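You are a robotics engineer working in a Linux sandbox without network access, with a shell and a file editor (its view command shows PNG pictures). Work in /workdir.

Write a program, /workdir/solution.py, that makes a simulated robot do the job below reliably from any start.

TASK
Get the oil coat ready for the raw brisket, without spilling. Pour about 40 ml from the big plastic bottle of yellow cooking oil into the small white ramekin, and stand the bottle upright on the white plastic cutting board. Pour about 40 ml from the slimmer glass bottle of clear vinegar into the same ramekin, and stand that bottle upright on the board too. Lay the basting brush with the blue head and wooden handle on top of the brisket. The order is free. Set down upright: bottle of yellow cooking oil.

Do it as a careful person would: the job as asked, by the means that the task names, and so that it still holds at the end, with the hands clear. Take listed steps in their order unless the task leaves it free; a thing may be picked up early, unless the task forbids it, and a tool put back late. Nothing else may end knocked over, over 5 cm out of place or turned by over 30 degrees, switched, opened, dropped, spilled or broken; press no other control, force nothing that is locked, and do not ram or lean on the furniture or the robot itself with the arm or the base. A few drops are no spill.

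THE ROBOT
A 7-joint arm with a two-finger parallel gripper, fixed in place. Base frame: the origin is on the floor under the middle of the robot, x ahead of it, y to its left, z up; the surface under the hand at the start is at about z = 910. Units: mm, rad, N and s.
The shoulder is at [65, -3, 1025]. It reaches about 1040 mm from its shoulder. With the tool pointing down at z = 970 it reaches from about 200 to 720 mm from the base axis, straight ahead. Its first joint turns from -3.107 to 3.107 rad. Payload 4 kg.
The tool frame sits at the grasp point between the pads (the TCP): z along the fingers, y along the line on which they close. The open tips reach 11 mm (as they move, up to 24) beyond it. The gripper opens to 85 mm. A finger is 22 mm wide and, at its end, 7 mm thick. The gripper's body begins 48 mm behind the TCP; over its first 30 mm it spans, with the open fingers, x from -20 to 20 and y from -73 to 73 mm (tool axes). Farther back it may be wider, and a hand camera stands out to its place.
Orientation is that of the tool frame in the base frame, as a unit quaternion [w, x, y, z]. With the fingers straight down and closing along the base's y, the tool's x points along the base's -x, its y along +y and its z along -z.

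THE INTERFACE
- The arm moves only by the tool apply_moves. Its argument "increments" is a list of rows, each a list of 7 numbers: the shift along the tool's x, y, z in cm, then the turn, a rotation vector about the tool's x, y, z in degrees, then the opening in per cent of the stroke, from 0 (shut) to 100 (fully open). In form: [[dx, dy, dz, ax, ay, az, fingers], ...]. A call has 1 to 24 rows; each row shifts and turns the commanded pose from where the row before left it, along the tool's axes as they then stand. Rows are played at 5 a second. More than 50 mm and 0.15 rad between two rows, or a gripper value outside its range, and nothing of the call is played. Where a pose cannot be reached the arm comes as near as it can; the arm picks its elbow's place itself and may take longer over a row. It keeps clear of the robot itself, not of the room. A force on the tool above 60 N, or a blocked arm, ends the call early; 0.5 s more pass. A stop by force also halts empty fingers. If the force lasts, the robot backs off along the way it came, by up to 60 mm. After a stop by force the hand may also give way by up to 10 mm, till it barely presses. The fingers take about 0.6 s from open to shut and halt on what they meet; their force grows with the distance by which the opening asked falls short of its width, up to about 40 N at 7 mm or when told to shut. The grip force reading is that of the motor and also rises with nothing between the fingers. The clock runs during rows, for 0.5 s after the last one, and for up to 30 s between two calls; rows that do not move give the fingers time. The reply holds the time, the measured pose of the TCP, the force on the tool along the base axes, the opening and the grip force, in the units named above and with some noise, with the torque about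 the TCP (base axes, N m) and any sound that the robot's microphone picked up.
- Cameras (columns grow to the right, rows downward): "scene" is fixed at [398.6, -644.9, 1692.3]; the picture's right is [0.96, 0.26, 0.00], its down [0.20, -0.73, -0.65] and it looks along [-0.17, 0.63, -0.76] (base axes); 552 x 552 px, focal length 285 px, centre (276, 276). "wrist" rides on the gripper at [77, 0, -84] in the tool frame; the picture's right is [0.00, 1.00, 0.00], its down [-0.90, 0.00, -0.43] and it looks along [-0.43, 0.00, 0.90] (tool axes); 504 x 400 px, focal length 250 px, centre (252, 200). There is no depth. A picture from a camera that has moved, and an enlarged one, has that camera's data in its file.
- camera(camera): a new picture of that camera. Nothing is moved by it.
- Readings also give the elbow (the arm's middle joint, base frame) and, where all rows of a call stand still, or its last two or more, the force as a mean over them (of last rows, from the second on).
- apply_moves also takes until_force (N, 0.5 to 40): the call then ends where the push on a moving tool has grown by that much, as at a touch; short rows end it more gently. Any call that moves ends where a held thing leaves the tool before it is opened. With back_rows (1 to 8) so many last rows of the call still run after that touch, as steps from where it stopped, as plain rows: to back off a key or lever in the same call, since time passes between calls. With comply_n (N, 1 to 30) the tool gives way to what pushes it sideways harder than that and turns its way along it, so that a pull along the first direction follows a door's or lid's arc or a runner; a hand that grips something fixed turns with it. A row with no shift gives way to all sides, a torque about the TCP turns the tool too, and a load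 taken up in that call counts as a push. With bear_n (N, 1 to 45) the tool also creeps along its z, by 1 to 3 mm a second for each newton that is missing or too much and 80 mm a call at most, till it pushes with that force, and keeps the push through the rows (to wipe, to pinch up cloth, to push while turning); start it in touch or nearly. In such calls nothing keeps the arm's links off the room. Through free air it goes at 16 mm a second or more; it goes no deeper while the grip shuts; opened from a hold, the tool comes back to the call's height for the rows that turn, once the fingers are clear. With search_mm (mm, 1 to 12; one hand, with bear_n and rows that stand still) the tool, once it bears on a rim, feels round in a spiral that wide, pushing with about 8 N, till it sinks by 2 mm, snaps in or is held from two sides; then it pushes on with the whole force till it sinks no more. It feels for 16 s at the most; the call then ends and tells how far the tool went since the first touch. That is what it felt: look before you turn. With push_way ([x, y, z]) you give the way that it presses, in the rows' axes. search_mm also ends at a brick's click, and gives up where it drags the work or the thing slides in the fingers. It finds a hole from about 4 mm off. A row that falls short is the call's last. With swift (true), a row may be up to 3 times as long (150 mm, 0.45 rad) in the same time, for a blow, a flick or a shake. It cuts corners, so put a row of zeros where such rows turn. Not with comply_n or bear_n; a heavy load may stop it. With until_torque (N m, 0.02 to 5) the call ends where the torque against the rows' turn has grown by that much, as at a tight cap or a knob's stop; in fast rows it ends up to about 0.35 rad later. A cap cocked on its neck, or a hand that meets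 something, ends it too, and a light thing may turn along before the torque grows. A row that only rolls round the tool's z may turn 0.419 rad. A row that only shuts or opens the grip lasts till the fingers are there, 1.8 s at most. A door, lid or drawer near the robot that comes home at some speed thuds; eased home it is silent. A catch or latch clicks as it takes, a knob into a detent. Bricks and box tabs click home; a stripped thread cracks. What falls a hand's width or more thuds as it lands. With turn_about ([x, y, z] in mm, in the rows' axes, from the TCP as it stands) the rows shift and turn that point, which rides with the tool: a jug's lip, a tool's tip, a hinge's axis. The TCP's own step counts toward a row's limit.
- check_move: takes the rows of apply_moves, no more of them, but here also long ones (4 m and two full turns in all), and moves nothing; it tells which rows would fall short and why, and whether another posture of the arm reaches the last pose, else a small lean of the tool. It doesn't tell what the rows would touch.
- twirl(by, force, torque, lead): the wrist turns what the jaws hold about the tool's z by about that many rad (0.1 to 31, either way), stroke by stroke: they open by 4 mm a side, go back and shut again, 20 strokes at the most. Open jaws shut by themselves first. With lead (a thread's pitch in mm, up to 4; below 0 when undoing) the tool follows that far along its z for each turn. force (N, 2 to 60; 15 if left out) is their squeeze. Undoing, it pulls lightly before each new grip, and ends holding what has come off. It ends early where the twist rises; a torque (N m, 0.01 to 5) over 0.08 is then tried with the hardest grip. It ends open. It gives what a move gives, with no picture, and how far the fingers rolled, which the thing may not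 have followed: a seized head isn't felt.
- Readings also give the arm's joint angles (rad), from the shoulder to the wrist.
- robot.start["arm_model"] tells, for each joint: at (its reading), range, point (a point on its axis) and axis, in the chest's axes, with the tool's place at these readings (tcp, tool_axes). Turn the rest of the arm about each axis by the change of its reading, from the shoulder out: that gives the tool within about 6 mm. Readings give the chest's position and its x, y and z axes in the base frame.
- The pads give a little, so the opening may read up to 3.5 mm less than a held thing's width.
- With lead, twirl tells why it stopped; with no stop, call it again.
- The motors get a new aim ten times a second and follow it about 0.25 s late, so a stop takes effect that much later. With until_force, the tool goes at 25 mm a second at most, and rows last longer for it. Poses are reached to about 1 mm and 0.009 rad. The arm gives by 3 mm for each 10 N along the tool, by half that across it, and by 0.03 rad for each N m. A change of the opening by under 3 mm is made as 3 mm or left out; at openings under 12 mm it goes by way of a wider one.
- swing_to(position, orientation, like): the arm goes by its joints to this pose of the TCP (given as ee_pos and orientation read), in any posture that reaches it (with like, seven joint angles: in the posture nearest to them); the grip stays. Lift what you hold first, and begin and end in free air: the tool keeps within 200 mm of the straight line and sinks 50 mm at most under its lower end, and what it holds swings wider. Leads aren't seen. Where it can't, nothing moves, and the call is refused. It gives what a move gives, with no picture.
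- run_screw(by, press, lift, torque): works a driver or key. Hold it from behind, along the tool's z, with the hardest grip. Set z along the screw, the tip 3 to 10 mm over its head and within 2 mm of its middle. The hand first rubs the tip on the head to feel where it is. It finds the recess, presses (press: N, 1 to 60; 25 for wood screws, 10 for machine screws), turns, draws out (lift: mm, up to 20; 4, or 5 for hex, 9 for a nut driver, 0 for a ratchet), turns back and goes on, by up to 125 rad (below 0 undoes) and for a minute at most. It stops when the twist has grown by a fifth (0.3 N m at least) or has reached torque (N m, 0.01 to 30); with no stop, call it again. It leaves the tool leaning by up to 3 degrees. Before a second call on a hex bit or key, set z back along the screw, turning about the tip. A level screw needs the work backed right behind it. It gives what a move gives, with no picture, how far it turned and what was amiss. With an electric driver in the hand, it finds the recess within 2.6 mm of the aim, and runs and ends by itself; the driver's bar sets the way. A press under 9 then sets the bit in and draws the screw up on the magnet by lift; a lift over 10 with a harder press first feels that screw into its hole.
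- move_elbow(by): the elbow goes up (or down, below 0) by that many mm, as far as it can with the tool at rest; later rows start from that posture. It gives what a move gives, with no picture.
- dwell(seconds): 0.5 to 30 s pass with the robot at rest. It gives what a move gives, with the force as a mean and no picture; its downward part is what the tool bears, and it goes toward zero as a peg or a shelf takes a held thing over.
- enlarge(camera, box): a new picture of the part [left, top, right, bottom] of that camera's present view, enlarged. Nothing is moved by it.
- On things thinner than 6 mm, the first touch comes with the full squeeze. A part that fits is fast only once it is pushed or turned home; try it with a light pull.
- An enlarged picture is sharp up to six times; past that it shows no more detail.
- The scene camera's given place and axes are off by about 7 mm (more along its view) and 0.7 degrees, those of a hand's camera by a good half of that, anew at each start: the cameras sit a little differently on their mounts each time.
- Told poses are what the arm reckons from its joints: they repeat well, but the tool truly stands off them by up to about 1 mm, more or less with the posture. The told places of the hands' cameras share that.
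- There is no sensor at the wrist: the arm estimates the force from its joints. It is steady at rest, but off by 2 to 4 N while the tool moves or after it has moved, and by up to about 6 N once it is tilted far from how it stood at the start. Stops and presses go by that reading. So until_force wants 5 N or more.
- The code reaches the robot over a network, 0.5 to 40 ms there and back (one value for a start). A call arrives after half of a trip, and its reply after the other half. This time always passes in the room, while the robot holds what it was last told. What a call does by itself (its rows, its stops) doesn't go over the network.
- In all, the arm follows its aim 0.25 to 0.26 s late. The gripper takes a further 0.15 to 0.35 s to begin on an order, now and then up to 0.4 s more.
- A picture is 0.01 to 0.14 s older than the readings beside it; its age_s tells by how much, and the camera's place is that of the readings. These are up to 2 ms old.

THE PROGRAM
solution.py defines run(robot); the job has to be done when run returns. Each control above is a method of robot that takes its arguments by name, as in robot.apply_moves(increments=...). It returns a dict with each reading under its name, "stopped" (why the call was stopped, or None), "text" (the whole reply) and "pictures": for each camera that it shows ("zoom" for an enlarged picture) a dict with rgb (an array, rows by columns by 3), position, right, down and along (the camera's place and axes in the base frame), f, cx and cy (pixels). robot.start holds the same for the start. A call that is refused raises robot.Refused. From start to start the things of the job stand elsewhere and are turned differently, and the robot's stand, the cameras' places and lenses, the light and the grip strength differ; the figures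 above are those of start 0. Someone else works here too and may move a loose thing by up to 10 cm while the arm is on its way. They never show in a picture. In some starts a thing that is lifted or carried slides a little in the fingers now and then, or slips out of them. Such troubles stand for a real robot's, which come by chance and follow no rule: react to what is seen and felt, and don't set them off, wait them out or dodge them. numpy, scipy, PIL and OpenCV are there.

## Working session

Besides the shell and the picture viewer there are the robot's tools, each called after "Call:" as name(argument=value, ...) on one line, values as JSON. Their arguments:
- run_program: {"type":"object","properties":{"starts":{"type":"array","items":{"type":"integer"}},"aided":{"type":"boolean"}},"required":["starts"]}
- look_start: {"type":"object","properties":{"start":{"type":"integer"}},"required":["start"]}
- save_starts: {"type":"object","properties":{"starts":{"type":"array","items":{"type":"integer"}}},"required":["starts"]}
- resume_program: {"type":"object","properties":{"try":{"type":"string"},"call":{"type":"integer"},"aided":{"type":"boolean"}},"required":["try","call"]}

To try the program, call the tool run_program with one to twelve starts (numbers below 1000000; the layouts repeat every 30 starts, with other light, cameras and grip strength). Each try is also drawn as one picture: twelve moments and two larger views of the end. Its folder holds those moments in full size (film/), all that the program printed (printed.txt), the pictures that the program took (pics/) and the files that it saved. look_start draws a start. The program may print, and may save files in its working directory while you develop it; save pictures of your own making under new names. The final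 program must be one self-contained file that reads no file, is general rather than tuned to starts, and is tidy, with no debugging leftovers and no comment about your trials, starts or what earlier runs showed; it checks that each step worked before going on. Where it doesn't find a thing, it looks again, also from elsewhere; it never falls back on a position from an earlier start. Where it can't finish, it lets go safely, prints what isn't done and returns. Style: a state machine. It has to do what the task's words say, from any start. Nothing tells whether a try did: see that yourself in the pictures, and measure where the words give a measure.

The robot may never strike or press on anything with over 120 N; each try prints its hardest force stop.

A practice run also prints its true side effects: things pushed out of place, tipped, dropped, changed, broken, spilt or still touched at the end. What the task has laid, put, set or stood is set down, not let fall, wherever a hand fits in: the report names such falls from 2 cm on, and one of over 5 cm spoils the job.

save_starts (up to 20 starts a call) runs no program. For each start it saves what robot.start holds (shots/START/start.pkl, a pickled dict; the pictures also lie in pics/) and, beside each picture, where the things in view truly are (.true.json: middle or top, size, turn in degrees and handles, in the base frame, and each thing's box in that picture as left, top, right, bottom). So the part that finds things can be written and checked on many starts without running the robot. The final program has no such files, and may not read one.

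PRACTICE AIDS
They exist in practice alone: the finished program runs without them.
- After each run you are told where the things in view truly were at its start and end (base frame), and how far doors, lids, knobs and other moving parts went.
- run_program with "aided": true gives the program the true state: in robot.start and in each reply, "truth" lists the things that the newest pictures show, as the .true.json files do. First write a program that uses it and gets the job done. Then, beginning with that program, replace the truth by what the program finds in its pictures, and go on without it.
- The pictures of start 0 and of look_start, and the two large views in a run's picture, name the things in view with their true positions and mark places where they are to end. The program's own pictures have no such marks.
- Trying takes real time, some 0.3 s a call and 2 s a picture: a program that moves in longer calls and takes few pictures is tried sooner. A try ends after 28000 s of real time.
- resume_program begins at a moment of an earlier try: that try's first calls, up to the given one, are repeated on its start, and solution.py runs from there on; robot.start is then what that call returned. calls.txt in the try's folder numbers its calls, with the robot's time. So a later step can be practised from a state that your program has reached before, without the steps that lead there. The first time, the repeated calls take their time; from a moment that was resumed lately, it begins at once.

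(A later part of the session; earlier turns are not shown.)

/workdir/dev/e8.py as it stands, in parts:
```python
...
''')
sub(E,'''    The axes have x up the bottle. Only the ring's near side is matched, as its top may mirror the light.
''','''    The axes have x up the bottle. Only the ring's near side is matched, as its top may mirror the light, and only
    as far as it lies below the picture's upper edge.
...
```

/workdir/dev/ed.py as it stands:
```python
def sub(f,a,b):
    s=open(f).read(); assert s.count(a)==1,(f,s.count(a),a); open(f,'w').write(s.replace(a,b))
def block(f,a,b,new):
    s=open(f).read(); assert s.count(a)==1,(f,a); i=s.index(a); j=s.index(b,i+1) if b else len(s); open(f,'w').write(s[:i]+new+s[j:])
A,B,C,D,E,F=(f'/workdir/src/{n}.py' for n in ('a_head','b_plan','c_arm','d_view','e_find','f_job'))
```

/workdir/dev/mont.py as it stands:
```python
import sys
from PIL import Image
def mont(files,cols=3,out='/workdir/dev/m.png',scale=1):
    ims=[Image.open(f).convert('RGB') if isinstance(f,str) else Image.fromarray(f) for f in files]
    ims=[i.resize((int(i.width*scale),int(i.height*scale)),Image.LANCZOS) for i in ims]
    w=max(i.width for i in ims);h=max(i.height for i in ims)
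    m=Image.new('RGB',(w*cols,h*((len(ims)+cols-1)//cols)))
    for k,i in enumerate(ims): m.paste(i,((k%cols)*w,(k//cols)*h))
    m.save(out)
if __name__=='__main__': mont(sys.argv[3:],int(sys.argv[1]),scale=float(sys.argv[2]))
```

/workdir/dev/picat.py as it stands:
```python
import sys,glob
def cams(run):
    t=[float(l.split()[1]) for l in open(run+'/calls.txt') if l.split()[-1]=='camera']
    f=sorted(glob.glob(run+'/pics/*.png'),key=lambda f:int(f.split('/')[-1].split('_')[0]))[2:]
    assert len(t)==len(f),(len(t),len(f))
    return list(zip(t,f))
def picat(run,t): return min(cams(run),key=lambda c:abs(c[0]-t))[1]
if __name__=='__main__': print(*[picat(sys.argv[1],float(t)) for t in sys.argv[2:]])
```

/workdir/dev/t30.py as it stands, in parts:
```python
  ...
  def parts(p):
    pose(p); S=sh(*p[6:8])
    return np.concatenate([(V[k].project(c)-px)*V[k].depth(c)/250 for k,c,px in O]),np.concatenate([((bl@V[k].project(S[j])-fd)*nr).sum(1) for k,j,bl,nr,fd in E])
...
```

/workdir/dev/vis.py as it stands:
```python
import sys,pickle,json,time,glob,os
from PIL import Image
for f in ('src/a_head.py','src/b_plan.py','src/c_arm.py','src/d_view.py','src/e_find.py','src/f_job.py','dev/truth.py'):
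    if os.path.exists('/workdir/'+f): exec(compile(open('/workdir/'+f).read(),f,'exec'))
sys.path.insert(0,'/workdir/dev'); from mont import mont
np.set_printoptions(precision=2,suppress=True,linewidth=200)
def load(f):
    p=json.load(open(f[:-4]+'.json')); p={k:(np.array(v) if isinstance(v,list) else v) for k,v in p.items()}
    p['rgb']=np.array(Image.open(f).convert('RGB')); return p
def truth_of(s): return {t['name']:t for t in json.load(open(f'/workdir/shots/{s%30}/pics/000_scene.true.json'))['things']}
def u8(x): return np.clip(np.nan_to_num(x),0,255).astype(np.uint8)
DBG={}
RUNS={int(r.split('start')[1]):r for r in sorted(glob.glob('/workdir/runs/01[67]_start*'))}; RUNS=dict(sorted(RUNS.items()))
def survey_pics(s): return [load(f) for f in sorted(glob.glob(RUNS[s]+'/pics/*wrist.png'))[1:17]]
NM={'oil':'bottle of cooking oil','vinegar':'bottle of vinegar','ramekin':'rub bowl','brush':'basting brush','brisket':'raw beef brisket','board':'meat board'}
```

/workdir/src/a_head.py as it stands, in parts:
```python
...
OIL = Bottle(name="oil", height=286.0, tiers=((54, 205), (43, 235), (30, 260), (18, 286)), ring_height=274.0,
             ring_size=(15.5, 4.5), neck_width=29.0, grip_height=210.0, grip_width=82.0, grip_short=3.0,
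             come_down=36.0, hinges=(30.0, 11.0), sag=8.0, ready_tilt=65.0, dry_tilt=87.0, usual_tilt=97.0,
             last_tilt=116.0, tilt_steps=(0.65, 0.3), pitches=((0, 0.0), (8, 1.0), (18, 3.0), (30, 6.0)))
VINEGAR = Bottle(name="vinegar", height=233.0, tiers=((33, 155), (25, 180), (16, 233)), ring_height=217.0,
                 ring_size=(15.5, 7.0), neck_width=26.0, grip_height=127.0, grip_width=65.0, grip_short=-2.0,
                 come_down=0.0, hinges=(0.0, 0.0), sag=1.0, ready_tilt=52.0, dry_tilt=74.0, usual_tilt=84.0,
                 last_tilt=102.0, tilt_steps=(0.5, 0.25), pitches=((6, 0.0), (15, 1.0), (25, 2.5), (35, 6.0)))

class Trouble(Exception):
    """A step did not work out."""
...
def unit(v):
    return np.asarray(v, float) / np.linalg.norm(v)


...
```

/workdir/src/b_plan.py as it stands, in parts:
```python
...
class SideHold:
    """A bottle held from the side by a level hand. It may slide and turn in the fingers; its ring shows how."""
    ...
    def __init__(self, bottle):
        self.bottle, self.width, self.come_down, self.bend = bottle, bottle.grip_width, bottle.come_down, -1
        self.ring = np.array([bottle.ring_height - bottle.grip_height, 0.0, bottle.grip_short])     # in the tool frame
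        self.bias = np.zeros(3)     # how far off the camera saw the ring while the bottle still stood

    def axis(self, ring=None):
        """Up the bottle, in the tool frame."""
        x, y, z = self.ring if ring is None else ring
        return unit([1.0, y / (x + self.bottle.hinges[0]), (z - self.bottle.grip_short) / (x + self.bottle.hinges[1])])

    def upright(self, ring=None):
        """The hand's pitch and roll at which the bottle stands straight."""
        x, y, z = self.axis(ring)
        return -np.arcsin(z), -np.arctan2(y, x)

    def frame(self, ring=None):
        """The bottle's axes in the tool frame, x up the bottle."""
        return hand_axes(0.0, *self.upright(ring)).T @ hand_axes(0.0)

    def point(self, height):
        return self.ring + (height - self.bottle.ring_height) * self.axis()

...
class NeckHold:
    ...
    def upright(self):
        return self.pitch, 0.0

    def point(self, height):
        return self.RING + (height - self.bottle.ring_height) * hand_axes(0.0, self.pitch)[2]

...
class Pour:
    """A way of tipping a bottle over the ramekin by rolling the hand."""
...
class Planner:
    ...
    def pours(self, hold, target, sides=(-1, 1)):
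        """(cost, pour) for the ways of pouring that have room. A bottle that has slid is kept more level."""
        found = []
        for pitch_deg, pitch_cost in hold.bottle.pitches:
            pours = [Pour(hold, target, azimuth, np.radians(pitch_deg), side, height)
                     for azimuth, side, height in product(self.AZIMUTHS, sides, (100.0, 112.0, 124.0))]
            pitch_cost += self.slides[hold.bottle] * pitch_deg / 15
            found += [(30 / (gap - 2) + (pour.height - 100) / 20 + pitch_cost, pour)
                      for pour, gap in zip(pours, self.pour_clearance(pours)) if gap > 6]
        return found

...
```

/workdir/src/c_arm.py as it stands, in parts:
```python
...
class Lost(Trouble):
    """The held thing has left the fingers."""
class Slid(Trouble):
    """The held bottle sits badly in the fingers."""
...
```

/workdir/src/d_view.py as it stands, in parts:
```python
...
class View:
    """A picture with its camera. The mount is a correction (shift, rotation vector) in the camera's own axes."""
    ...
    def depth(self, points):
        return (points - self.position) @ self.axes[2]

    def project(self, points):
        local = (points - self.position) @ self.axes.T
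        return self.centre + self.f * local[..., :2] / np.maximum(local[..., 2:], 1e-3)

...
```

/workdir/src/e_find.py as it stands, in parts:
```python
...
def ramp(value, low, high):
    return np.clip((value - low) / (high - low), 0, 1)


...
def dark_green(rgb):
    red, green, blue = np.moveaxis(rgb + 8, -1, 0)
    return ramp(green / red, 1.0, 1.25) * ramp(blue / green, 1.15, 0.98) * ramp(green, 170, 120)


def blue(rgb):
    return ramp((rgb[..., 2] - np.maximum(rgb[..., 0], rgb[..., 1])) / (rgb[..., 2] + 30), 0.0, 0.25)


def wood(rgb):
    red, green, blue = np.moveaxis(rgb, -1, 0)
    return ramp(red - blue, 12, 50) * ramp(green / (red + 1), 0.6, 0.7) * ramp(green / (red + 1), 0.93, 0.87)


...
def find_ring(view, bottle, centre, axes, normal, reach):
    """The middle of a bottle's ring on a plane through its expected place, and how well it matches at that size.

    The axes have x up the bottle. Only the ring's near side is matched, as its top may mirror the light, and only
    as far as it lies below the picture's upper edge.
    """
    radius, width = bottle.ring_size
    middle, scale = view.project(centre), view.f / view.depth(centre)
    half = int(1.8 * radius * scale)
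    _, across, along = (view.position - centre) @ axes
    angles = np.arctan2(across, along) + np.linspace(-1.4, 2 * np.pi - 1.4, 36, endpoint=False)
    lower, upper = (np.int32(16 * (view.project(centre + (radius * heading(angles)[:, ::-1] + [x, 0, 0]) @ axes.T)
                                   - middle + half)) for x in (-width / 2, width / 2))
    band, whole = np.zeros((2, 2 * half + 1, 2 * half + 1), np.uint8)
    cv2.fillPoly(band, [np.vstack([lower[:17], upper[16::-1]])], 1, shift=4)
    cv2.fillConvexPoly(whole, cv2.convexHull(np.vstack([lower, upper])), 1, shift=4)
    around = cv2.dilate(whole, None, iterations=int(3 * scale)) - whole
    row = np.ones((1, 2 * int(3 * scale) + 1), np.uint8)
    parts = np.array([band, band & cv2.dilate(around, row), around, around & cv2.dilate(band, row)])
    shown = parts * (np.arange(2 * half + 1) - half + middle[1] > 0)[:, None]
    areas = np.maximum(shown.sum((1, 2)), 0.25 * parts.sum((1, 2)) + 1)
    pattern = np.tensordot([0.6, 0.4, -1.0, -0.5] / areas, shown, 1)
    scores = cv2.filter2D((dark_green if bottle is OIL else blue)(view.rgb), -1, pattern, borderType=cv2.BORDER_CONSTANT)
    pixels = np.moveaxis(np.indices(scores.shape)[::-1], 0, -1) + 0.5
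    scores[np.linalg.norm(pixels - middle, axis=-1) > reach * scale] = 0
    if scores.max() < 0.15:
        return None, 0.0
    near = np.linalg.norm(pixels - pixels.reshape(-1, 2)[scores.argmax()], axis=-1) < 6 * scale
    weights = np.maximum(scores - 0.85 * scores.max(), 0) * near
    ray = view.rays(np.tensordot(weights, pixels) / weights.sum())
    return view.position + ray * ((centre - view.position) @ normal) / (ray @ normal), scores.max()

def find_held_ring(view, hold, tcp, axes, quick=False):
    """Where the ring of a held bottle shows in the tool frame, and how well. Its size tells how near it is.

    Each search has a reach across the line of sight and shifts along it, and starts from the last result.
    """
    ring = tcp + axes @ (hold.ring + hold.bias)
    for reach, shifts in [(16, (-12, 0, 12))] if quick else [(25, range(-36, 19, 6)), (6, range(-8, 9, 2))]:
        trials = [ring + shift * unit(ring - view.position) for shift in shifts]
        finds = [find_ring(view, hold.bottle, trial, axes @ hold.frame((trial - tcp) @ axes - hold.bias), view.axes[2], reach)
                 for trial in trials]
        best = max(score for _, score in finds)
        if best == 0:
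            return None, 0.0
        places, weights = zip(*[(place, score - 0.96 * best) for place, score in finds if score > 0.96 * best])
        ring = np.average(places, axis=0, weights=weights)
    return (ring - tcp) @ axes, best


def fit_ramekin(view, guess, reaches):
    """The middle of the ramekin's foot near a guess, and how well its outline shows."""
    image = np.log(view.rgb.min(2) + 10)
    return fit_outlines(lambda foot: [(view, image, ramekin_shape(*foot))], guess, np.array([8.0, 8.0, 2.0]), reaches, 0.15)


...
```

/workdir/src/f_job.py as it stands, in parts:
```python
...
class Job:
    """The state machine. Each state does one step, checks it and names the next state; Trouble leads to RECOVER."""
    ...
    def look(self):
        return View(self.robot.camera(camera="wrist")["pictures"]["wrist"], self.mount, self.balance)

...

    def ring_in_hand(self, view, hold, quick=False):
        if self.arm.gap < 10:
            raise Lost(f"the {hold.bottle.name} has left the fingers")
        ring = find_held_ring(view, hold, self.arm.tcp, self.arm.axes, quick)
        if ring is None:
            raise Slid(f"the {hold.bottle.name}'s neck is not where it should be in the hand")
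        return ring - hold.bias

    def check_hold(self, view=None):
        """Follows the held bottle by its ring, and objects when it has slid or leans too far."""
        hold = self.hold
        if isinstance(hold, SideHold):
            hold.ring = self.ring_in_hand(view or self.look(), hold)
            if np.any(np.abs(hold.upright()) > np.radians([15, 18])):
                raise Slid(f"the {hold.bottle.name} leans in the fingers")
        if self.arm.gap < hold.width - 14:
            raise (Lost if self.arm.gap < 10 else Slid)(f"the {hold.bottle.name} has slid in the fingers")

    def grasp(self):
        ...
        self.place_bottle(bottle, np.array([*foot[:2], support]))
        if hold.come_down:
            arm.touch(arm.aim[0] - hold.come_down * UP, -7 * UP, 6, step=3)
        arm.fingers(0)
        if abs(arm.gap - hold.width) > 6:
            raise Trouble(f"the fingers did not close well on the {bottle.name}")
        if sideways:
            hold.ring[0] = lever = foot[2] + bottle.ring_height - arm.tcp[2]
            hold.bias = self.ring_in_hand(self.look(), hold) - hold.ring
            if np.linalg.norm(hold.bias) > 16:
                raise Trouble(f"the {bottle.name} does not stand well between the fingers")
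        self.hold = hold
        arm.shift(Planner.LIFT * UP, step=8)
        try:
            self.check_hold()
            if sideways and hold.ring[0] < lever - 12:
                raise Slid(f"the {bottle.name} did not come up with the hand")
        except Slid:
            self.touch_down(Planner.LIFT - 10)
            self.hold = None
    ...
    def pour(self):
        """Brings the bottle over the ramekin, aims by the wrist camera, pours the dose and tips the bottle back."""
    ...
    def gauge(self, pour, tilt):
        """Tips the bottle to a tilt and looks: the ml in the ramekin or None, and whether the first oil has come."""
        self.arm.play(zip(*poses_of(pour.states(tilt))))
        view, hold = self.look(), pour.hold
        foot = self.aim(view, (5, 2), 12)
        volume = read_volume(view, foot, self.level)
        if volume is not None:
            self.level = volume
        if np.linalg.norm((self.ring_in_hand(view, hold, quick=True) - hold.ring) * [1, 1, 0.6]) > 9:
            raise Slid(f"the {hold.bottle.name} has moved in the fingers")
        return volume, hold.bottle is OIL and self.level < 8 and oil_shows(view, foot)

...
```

View /workdir/dev/m.png

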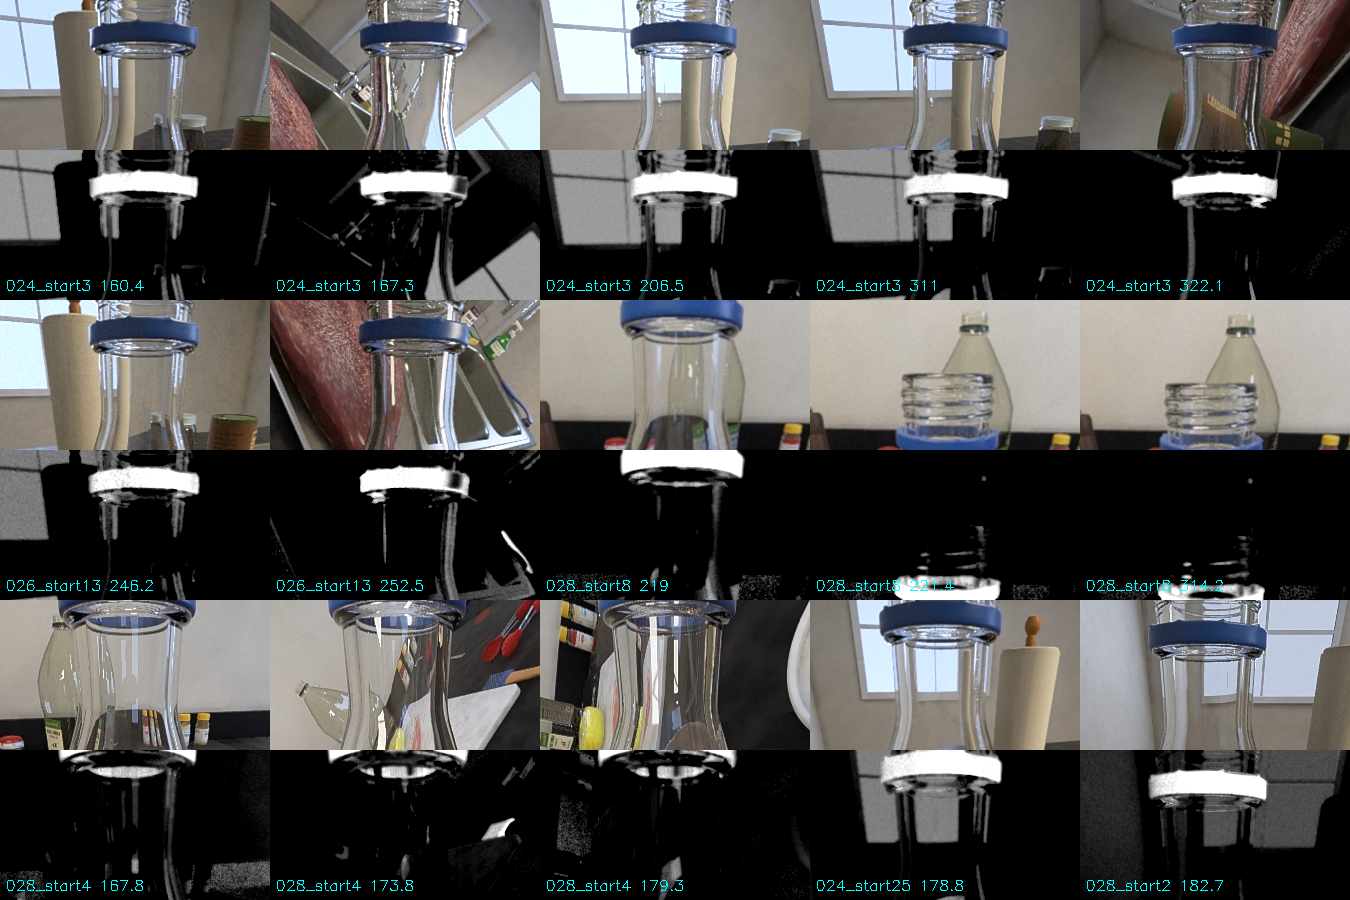

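```bash
cd /workdir; cat > dev/e9.py <<'E'
import sys; sys.path.insert(0,'dev')
from ed import *
sub(A,'pitches=((6, 0.0), (15, 1.0), (25, 2.5), (35, 6.0)))','pitches=((13, 0.0), (21, 1.5), (30, 4.0)))')
sub(B,'''            pours = [Pour(hold, target, azimuth, np.radians(pitch_deg), side, height)
''','''            pours = [Pour(hold, target, azimuth, np.radians(pitch_deg + (height - 100) / 3), side, height)
''')
sub(B,'(pour.height - 100) / 20','(pour.height - 100) / 12')
sub(B,'''        """(cost, pour) for the ways of pouring that have room. A bottle that has slid is kept more level."""
''','''        """(cost, pour) for the ways of pouring that have room.

        A higher hand pitches more, to keep the ramekin in sight. Pitch costs more once the bottle has slid.
        """
''')
sub(B,'''        self.bias = np.zeros(3)     # how far off the camera saw the ring while the bottle still stood
''','''        self.bias = np.zeros(3)     # how far off the camera saw the ring while the bottle still stood
        self.view = None            # the picture in which the ring was last placed
''')
sub(E,'''def wood(rgb):''','''def ring_colour(rgb, bottle):
    return dark_green(rgb) if bottle is OIL else blue(rgb) * ramp(rgb[..., 1], 190, 150)


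def wood(rgb):''')
sub(E,'cv2.filter2D((dark_green if bottle is OIL else blue)(view.rgb), -1, pattern,','cv2.filter2D(ring_colour(view.rgb, bottle), -1, pattern,')
block(E,'def find_held_ring(','def fit_ramekin(','''def find_held_ring(view, hold, tcp, axes):
    """Where the ring of a held bottle shows clearly in the tool frame, or None. Its size tells how near it is.

    Each search has a reach across the line of sight and shifts along it, and starts from the last result.
    """
    ring = hold.ring
    for reach, shifts in ((38, range(-36, 31, 6)), (6, range(-8, 9, 2))):
        sight = unit(ring + hold.bias - (view.position - tcp) @ axes)
        trials = [ring + shift * sight for shift in shifts]
        finds = [find_ring(view, hold.bottle, tcp + axes @ (trial + hold.bias), axes @ hold.frame(trial), view.axes[2], reach)
                 for trial in trials if -42 < trial[2] - hold.bottle.grip_short < 9]
        best = max([score for _, score in finds], default=0)
        if best == 0:
            return None
        places, weights = zip(*[(place, score - 0.96 * best) for place, score in finds if score > 0.96 * best])
        ring = (np.average(places, axis=0, weights=weights) - tcp) @ axes - hold.bias
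    return ring if best > 0.4 else None


def ring_likeness(view, hold, tcp, axes):
    """How much the held bottle's ring, or what shows of it, looks as when it was last placed (0 to 1)."""
    centre = tcp + axes @ (hold.ring + hold.bias)
    offsets = (np.moveaxis(np.indices(view.valid.shape)[::-1], 0, -1) - view.project(centre)) * [1, 1.6]
    near = np.linalg.norm(offsets, axis=-1) < 26 * view.f / view.depth(centre)
    now, before = (ring_colour(each.rgb[near], hold.bottle) for each in (view, hold.view))
    return (2 * np.minimum(now, before).sum() + 150) / (now.sum() + before.sum() + 150)


''')
block(F,'    def ring_in_hand(','    def check_hold(','''    def ring_in_hand(self, view):
        """Where the held bottle's ring now is in the tool frame."""
        hold, arm = self.hold, self.arm
        if arm.gap < 10:
            raise Lost(f"the {hold.bottle.name} has left the fingers")
        likeness = ring_likeness(view, hold, arm.tcp, arm.axes)
        ring = find_held_ring(view, hold, arm.tcp, arm.axes) if likeness < 0.75 else None
        if ring is not None:
            hold.view = view
            return ring
        if likeness < 0.4:
            raise Slid(f"the {hold.bottle.name}'s neck is not where it should be in the hand")
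        return hold.ring

''')
sub(F,'self.ring_in_hand(view or self.look(), hold)','self.ring_in_hand(view or self.look())')
sub(F,'(self.ring_in_hand(view, hold, quick=True) - hold.ring) * [1, 1, 0.6]) > 9','(self.ring_in_hand(view) - hold.ring) * [1, 1, 0.7]) > 9')
sub(F,'''            hold.bias = self.ring_in_hand(self.look(), hold) - hold.ring
            if np.linalg.norm(hold.bias) > 16:
                raise Trouble(f"the {bottle.name} does not stand well between the fingers")
''','''            hold.view = self.look()
            ring = find_held_ring(hold.view, hold, arm.tcp, arm.axes)
            if ring is not None and np.linalg.norm(ring - hold.ring) < 11:
                hold.bias = ring - hold.ring
''')
E
python3 dev/e9.py; cat > dev/t32.py <<'E'
exec(open('/workdir/dev/vis.py').read())
from picat import cams
np.set_printoptions(precision=1)
which=os.environ.get('B','oil vinegar').split()
class O: pass
for run in sys.argv[1:]:
  D=pickle.load(open(run+'/looks.pkl','rb')); C=cams(run); print(run,end=''); hold=None; n=0
  for i,d in enumerate(D[:len(C)]):
    nxt=D[i+1] if i+1<len(D) else d
    if abs(d['axes'][2,2])>0.69: hold=None; continue
    first=d['state']=='grasp' and d['bottle'] is None and nxt['bottle'] is not None
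    if not first and (d['bottle'] is None or hold is None): hold=None; continue
    n+=1
    if d['state']=='pour' and nxt['state']=='pour' and D[i-2]['state']=='pour' and n%25: continue
    if first: hold=SideHold(OIL if nxt['bottle']=='oil' else VINEGAR); out=[]
    if hold.bottle.name not in which: continue
    v=View(load(C[i][1]),d['mount'],d['balance'])
    b=hold.bottle; c,_,tilt=d['truth'][NM[b.name]]; mid=d['axes'].T@(c-d['tcp'])
    if first:
        hold.ring[0]=mid[0]+b.ring_height-b.height/2; hold.view=v; r=find_held_ring(v,hold,d['tcp'],d['axes']); m0=mid-hold.point(b.height/2)
        if r is not None and np.linalg.norm(r-hold.ring)<11: hold.bias=r-hold.ring
        print('\n ',b.name[:3],d['t'],'bias',None if r is None else r-hold.ring,end=': '); continue
    j=O(); j.hold=hold; j.arm=O(); j.arm.gap=50; j.arm.tcp=d['tcp']; j.arm.axes=d['axes']; lk=ring_likeness(v,hold,d['tcp'],d['axes'])
    try: hold.ring=Job.ring_in_hand(j,v)
    except Slid: print('SLID(%.2f)'%lk,end=' '); continue
    print('%.0f/%.0f(e%.0f,%.0f L%.2f%s)'%(*np.degrees(hold.upright()),np.degrees(np.arccos(min(1,(d['axes']@hold.axis())[2])))-tilt,(hold.point(b.height/2)+m0-mid)[0],lk,'*'*(hold.view is v)),end=' ')
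  print()
E
(python3 dev/t32.py runs/024_start* runs/025_start* runs/026_start{5,13,22,8} > /tmp/a.txt & python3 dev/t32.py runs/028_start* > /tmp/b.txt; wait); cat /tmp/a.txt /tmp/b.txt | grep -v '^$' | sed 's/-0\b/0/g' | cut -c1-240
```

```text
runs/024_start25
  oil 89.0 bias [0.1  1.3 0.4]: 0/0(e0,-1 L0.95) -2/2(e0,-1 L0.17*) -2/2(e0,0 L0.75) -2/2(e0,-1 L0.70) -3/2(e0,-1 L0.73*) -4/4(e2,0 L0.30*) 
  vin 159.4 bias [0.5  1.   0.8]: 0/0(e0,1 L0.96) 0/0(e0,0 L0.89) 0/0(e0,1 L0.88) 0/0(e0,1 L0.90) 
  vin 279.2 bias [0.7 2.9 2.3]: 0/0(e0,0 L0.99) 1/1(e-1,-1 L0.61*) 1/1(e-1,0 L0.96) 1/1(e-1,-1 L0.95) 1/1(e-1,-1 L0.95) 1/1(e1,0 L0.95) 
  vin 422.5 bias [1.  3.2 3.1]: 0/0(e-1,0 L0.99) 0/0(e-1,0 L0.94) 0/0(e0,0 L0.94) 0/0(e0,0 L0.94) 0/0(e-1,0 L0.99) 
runs/024_start3
  oil 88.0 bias [ 0.6  0.5 -1.5]: 0/0(e0,0 L0.93) -5/4(e1,0 L0.54*) -5/4(e1,-1 L0.85) -5/4(e0,-1 L0.78) -5/4(e1,-1 L0.80) -5/4(e1,-2 L0.87) 
  vin 160.4 bias [0.4  2.8  1.5]: 0/0(e0,0 L0.95) 0/0(e1,0 L0.79) 0/0(e1,0 L0.82) 0/0(e0,0 L0.83) 0/0(e1,0 L0.82) 0/0(e0,0 L0.86) 
  vin 311.0 bias [0.9  3.9  3.1]: 0/0(e-1,0 L0.94) 0/0(e-1,1 L0.84) 0/0(e-1,1 L0.83) 0/0(e-1,0 L0.83) 0/0(e-1,1 L0.83) 0/0(e-1,-1 L0.89) 
  vin 438.6 bias [0.6  0.9  0.7]: 0/0(e0,0 L0.99) 0/0(e0,1 L0.91) 0/0(e0,1 L0.90) 0/0(e0,1 L0.89) 0/0(e0,1 L0.89) 0/0(e0,1 L0.98) 
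runs/025_start19
  oil 122.5 bias [ 7.3  2.  -2.6]: 0/0(e0,-1 L0.97) 2/1(e1,-4 L0.60*) 2/1(e0,-5 L0.80) -3/2(e0,-8 L0.69*) -3/2(e0,-8 L0.90) -3/2(e1,-2 L0.78) 
  vin 205.2 bias None: 0/0(e0,1 L0.85) 0/0(e0,-5 L0.63) 0/0(e0,1 L0.81) 
  vin 411.6 bias None: 0/0(e-1,1 L0.94) 0/0(e0,-5 L0.67) 0/0(e-1,0 L0.88) 
runs/025_start2
  oil 124.0 bias [-1.1  0.6  3.2]: 0/0(e0,0 L0.96) 0/5(e0,3 L0.37*) 0/5(e0,2 L0.85) 0/5(e0,2 L0.85) 2/5(e-1,0 L0.19*) 
  oil 267.3 bias [0.1  0.5  2.2]: -1/0(e0,1 L0.08*) 
  oil 368.6 bias [0.4 1.4 1.6]: 0/0(e0,0 L0.96) 0/7(e0,2 L0.28*) 0/7(e0,3 L0.76) 0/7(e0,2 L0.80) 5/4(e1,1 L0.11*) 
runs/026_start5
  oil 86.0 bias [0.9  1.3 -1.7]: 0/0(e0,0 L0.93) 18/6(e2,5 L0.20*) 18/6(e2,5 L0.76) 3/5(e-1,1 L0.50*) 
  oil 215.8 bias [-1.6 0.1  1.4]: 0/0(e0,0 L0.95) 2/1(e0,0 L0.70*) 2/1(e0,0 L0.82) 2/1(e0,0 L0.81) 2/1(e0,0 L0.82) 2/1(e1,1 L0.83) 
  vin 293.5 bias [-1.2  0.  0.6]: 0/0(e0,-1 L0.99) 0/0(e0,0 L0.87) 0/0(e0,0 L0.86) 0/0(e0,-1 L0.87) 0/0(e0,0 L0.90) 0/0(e0,-1 L0.88) 0/0(e1,-1 L0.96) 
runs/026_start13
  oil 92.8 bias [-3.   0.2  1.2]: 0/0(e0,0 L0.94) 0/0(e0,0 L0.81) 0/0(e0,1 L0.68) 0/0(e0,0 L0.63) 0/0(e0,1 L0.66) 8/3(e0,3 L0.08*) 
  vin 246.2 bias [-4.2  1.1  0.9]: 0/0(e0,1 L0.95) 0/0(e0,1 L0.84) 0/0(e0,1 L0.86) 0/0(e0,1 L0.85) 0/0(e0,1 L0.84) 0/0(e0,1 L0.85) 0/0(e0,1 L0.88) 
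runs/026_start22
  oil 126.4 bias [-2.1  0.9 0.8]: 0/0(e0,0 L0.90) 1/1(e-2,1 L0.70*) -3/2(e-1,-1 L0.72*) -3/2(e-1,-2 L0.86) -3/2(e-1,-2 L0.87) 0/4(e0,0 L0.18*) 
  vin 205.2 bias [0.8  1.   0.8]: 0/0(e0,0 L0.99) 20/3(e-1,2 L0.33*) 20/3(e-1,3 L0.87) 20/3(e-1,2 L0.84) 20/3(e0,2 L0.82) 20/3(e0,3 L0.79) 20/3(e0,2 L0.75) 22/3(e-1,3 L0.69*) 27/3(e1,2 L0.25*) 27/3(e2,2 L0.96) 27/3(e2,2 L0.93) 26/0(e2,3 L0.
runs/026_start8
  oil 192.8 bias [0.6  2.8  0.4]: 0/0(e0,0 L0.91) 7/10(e0,4 L0.08*) 7/10(e0,5 L0.81) -3/7(e0,-1 L0.19*) 
  oil 323.2 bias [0.5  4.3  4.7]: 0/0(e-1,0 L0.93) 19/9(e0,8 L0.07*) 17/10(e-1,5 L0.74*) 4/6(e1,1 L0.44*) 
runs/028_start14
  oil 119.1 bias [-1.1  1.6  2. ]: 0/0(e0,0 L0.91) 0/0(e1,1 L0.68) SLID(0.24) 18/-7(e3,7 L0.26*) 15/-5(e1,4 L0.65*) 15/-5(e-3,5 L0.76) 
  oil 239.0 bias [-2.1  1.   5.1]: 0/0(e0,0 L0.92) -2/5(e0,1 L0.39*) -2/5(e1,0 L0.77) -3/6(e-1,1 L0.71*) -3/6(e0,1 L0.87) -2/5(e0,1 L0.75*) -1/5(e-1,1 L0.72*) 
  vin 318.8 bias [-1.4 0.4  1.9]: 0/0(e0,-1 L0.98) 0/0(e1,-1 L0.91) 0/0(e0,-1 L0.88) 0/0(e0,0 L0.88) 0/0(e1,-1 L0.87) 0/0(e0,-1 L0.88) 0/0(e1,0 L0.92) 0/0(e0,0 L0.97) 
runs/028_start19
  oil 116.4 bias [6.5 2.4 1.2]: 0/0(e0,-1 L0.97) 3/0(e0,-4 L0.72*) 3/0(e1,-4 L0.82) 3/0(e0,-5 L0.76) 3/0(e0,-5 L0.76) 3/0(e1,-4 L0.91) -1/2(e1,0 L0.74*) 
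  vin 191.5 bias [6.8 3.7 2.2]: 0/0(e-1,0 L0.98) 0/0(e-1,-4 L0.92) 0/0(e1,-6 L0.78) 11/-1(e0,-5 L0.54*) 11/-1(e0,-6 L0.89) 11/-1(e0,-6 L0.92) 11/-1(e1,-2 L0.86) 11/-1(e-1,1 L0.86) 
runs/028_start2
  oil 113.7 bias [-1.1  1.   4.2]: 0/0(e0,-1 L0.96) 0/0(e1,1 L0.70) -1/2(e-1,2 L0.69*) -1/2(e-1,2 L0.88) -1/2(e-1,2 L0.83) -1/2(e-1,0 L0.17*) 
  vin 181.1 bias [-1.   1.1  1.2]: 0/0(e0,0 L0.93) 5/1(e-1,2 L0.44*) 5/1(e-1,2 L0.91) 5/1(e-1,2 L0.90) 5/1(e-1,2 L0.90) 5/1(e-1,2 L0.94) 5/1(e0,2 L0.88) 
runs/028_start22
  oil 115.9 bias [-1.8  1.1  0.5]: 0/0(e0,0 L0.89) -4/3(e0,-1 L0.57*) -4/4(e-1,-1 L0.73*) -4/4(e0,0 L0.84) -4/4(e0,0 L0.84) -4/4(e-1,-1 L0.78) -4/4(e0,-1 L0.77) 
  vin 194.7 bias [-2.6  1.6  2.3]: 0/0(e0,0 L0.99) -1/2(e-1,1 L0.70*) 6/4(e-1,0 L0.67*) 6/4(e-1,0 L0.91) 6/4(e-1,0 L0.92) 6/4(e-2,1 L0.88) 6/4(e-1,0 L0.89) 
runs/028_start4
  oil 80.0 bias [-3.3  0.1  3.1]: 0/0(e0,-1 L0.95) 0/5(e1,0 L0.19*) 0/5(e1,0 L0.80) 0/5(e0,0 L0.76) 0/5(e0,0 L0.79) 0/5(e1,0 L0.93) 0/5(e0,0 L0.85) 0/5(e1,0 L0.86) 
  vin 167.8 bias None: 0/0(e0,-1 L0.95) 0/0(e0,0 L0.75) 0/0(e0,0 L0.71) 0/0(e0,0 L0.71) 0/0(e0,0 L0.71) 0/0(e0,0 L0.68) 0/0(e0,0 L0.76) 6/0(e5,-3 L0.16*) 6/0(e6,-3 L0.98) 
  vin 331.6 bias [-1.1  3.6 -3. ]: 0/0(e-1,1 L0.97) 0/0(e0,1 L0.81) SLID(0.04) SLID(0.04) SLID(0.04) 8/15(e-11,-9 L0.05*) 15/1(e0,0 L0.20*) 15/1(e0,0 L0.96) 
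  vin 481.9 bias None: 0/0(e-1,0 L0.96) 0/0(e0,0 L0.70) 0/0(e1,1 L0.65) 0/0(e0,1 L0.62) 0/0(e1,0 L0.66) 0/0(e0,0 L0.72) SLID(0.06) 
runs/028_start8
  oil 76.8 bias [0.4  2.6  1.5]: 0/0(e0,0 L0.91) 8/9(e2,8 L0.08*) -5/12(e0,-1 L0.72*) -5/12(e1,0 L0.85) -5/12(e0,0 L0.88) -5/12(e0,0 L0.86) 
  vin 219.0 bias [0.2 4.2 1.1]: 2/1(e3,1 L0.05*) 
  vin 312.6 bias [0.2 5.4 2.4]: 6/3(e7,1 L0.05*) 
  vin 409.1 bias [0.1  4.1  0.4]: 0/0(e-1,0 L0.98) 11/3(e-2,-1 L0.18*) 11/3(e-2,-1 L0.83) 11/3(e-3,-1 L0.83) 11/3(e-2,-1 L0.82) 23/4(e-1,3 L0.13*) 27/1(e2,7 L0.28*) 27/1(e-3,6 L0.91) 
```

```bash
cd /workdir; cp src/e_find.py /tmp/e_masked.py; python3 - <<'E'
import sys; sys.path.insert(0,'dev')
from ed import *
block(E,'''    parts = np.array([band, band & cv2''','''    scores = cv2.filter2D(ring_colour''','''    parts = np.array([band, band & cv2.dilate(around, row), around, around & cv2.dilate(band, row)])
    pattern = np.tensordot([0.6, 0.4, -1.0, -0.5] / (parts.sum((1, 2)) + 1), parts, 1)
''')
sub(E,'''as its top may mirror the light, and only
    as far as it lies below the picture's upper edge.
''','''as its top may mirror the light.
''')
E
(B=vinegar python3 dev/t32.py runs/024_start* runs/025_start19 runs/026_start{5,13,22} > /tmp/a.txt & B=vinegar python3 dev/t32.py runs/028_start* > /tmp/b.txt; wait); cat /tmp/a.txt /tmp/b.txt | grep -v '^$' | sed 's/-0\b/0/g' | cut -c1-240; python3 dev/mont.py 3 0.8 $(python3 dev/picat.py runs/028_start4 543.4) $(python3 dev/picat.py runs/028_start14 133.3 136.1)
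```

```text
runs/024_start25
  vin 159.4 bias [-1.3  0.9  0.1]: 0/0(e0,1 L0.96) 0/0(e0,0 L0.89) 0/0(e0,1 L0.88) 0/0(e0,1 L0.89) 
  vin 279.2 bias [0.3  2.9  1.1]: 0/0(e0,0 L0.99) 0/1(e-1,0 L0.61*) 0/1(e-1,1 L0.96) 0/1(e-1,0 L0.95) 0/1(e-1,0 L0.95) 0/1(e1,1 L0.95) 
  vin 422.5 bias [0.  3.2 1.5]: 0/0(e-1,0 L0.99) 0/0(e-1,0 L0.94) 0/0(e0,0 L0.94) 0/0(e0,0 L0.94) 0/0(e-1,0 L0.99) 
runs/024_start3
  vin 160.4 bias [0.4  2.8  1.5]: 0/0(e0,0 L0.95) 0/0(e1,0 L0.79) 0/0(e1,0 L0.82) 0/0(e0,0 L0.83) 0/0(e1,0 L0.82) 0/0(e0,0 L0.86) 
  vin 311.0 bias [0.9  3.9  3.1]: 0/0(e-1,0 L0.94) 0/0(e-1,1 L0.84) 0/0(e-1,1 L0.83) 0/0(e-1,0 L0.83) 0/0(e-1,1 L0.83) 0/0(e-1,-1 L0.89) 
  vin 438.6 bias [0.6  0.9  0.7]: 0/0(e0,0 L0.99) 0/0(e0,1 L0.91) 0/0(e0,1 L0.90) 0/0(e0,1 L0.89) 0/0(e0,1 L0.89) 0/0(e0,1 L0.98) 
runs/025_start19
  vin 205.2 bias None: 0/0(e0,1 L0.85) 0/0(e0,-5 L0.63) 0/0(e0,1 L0.81) 
  vin 411.6 bias None: 0/0(e-1,1 L0.94) 0/0(e0,-5 L0.67) 0/0(e-1,0 L0.88) 
runs/026_start5
  vin 293.5 bias [-1.2  0.  0.6]: 0/0(e0,-1 L0.99) 0/0(e0,0 L0.87) 0/0(e0,0 L0.86) 0/0(e0,-1 L0.87) 0/0(e0,0 L0.90) 0/0(e0,-1 L0.88) 0/0(e1,-1 L0.96) 
runs/026_start13
  vin 246.2 bias [-4.   1.2  1.3]: 0/0(e0,1 L0.95) 0/0(e0,1 L0.84) 0/0(e0,1 L0.86) 0/0(e0,1 L0.85) 0/0(e0,1 L0.84) 0/0(e0,1 L0.85) 0/0(e0,1 L0.88) 
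runs/026_start22
  vin 205.2 bias [-2.6  1.   0.2]: 0/0(e0,0 L0.99) 19/3(e0,3 L0.32*) 19/3(e0,3 L0.87) 19/3(e0,3 L0.84) 19/3(e0,3 L0.82) 19/3(e0,3 L0.79) 19/3(e1,3 L0.75) 21/3(e0,4 L0.69*) 26/3(e0,3 L0.25*) 26/3(e1,3 L0.96) 26/3(e1,3 L0.93) 25/0(e1,4 L0.49*
runs/028_start14
  vin 318.8 bias [-1.4 0.4  1.9]: 0/0(e0,-1 L0.98) 0/0(e1,-1 L0.91) 0/0(e0,-1 L0.88) 0/0(e0,0 L0.88) 0/0(e1,-1 L0.87) 0/0(e0,-1 L0.88) 0/0(e1,0 L0.92) 0/0(e0,0 L0.97) 
runs/028_start19
  vin 191.5 bias [6.8 3.7 2.2]: 0/0(e-1,0 L0.98) 0/0(e-1,-4 L0.92) 0/0(e1,-6 L0.78) 11/-1(e0,-5 L0.54*) 11/-1(e0,-6 L0.89) 11/-1(e0,-6 L0.92) 11/-1(e1,-2 L0.86) 11/-1(e-1,1 L0.86) 
runs/028_start2
  vin 181.1 bias [-1.   1.1  1.2]: 0/0(e0,0 L0.93) 5/1(e-1,2 L0.44*) 5/1(e-1,2 L0.91) 5/1(e-1,2 L0.90) 5/1(e-1,2 L0.90) 5/1(e-1,2 L0.94) 5/1(e0,2 L0.88) 
runs/028_start22
  vin 194.7 bias [-2.4  1.6  2.6]: 0/0(e0,0 L0.99) 0/2(e-1,0 L0.70*) 7/4(e-1,-1 L0.67*) 7/4(e-1,0 L0.91) 7/4(e-1,0 L0.92) 7/4(e-2,0 L0.88) 7/4(e-2,0 L0.89) 
runs/028_start4
  vin 167.8 bias None: 0/0(e0,-1 L0.95) 0/0(e0,0 L0.75) 0/0(e0,0 L0.71) 0/0(e0,0 L0.71) 0/0(e0,0 L0.71) 0/0(e0,0 L0.68) 0/0(e0,0 L0.76) 2/0(e1,-2 L0.16*) 2/0(e2,-2 L0.98) 
  vin 331.6 bias None: 0/0(e-1,1 L0.98) 0/0(e0,1 L0.81) SLID(0.04) SLID(0.04) SLID(0.05) SLID(0.05) 17/-2(e3,0 L0.17*) 17/-2(e2,-1 L0.96) 
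  vin 481.9 bias None: 0/0(e-1,0 L0.96) 0/0(e0,0 L0.70) 0/0(e1,1 L0.65) 0/0(e0,1 L0.62) 0/0(e1,0 L0.66) 0/0(e0,0 L0.72) 5/-1(e0,-2 L0.06*) 
runs/028_start8
  vin 219.0 bias [-1.8  4.2 0.1]: 0/1(e1,0 L0.05*) 
  vin 312.6 bias [-1.2  5.4  0.8]: SLID(0.05) 
  vin 409.1 bias [-2.5  4.  0.3]: 0/0(e-1,0 L0.98) 11/3(e-2,1 L0.18*) 11/3(e-2,2 L0.83) 11/3(e-3,2 L0.83) 11/3(e-2,2 L0.82) 22/3(e-1,4 L0.13*) 26/1(e1,8 L0.27*) 26/1(e-4,7 L0.91) 
```

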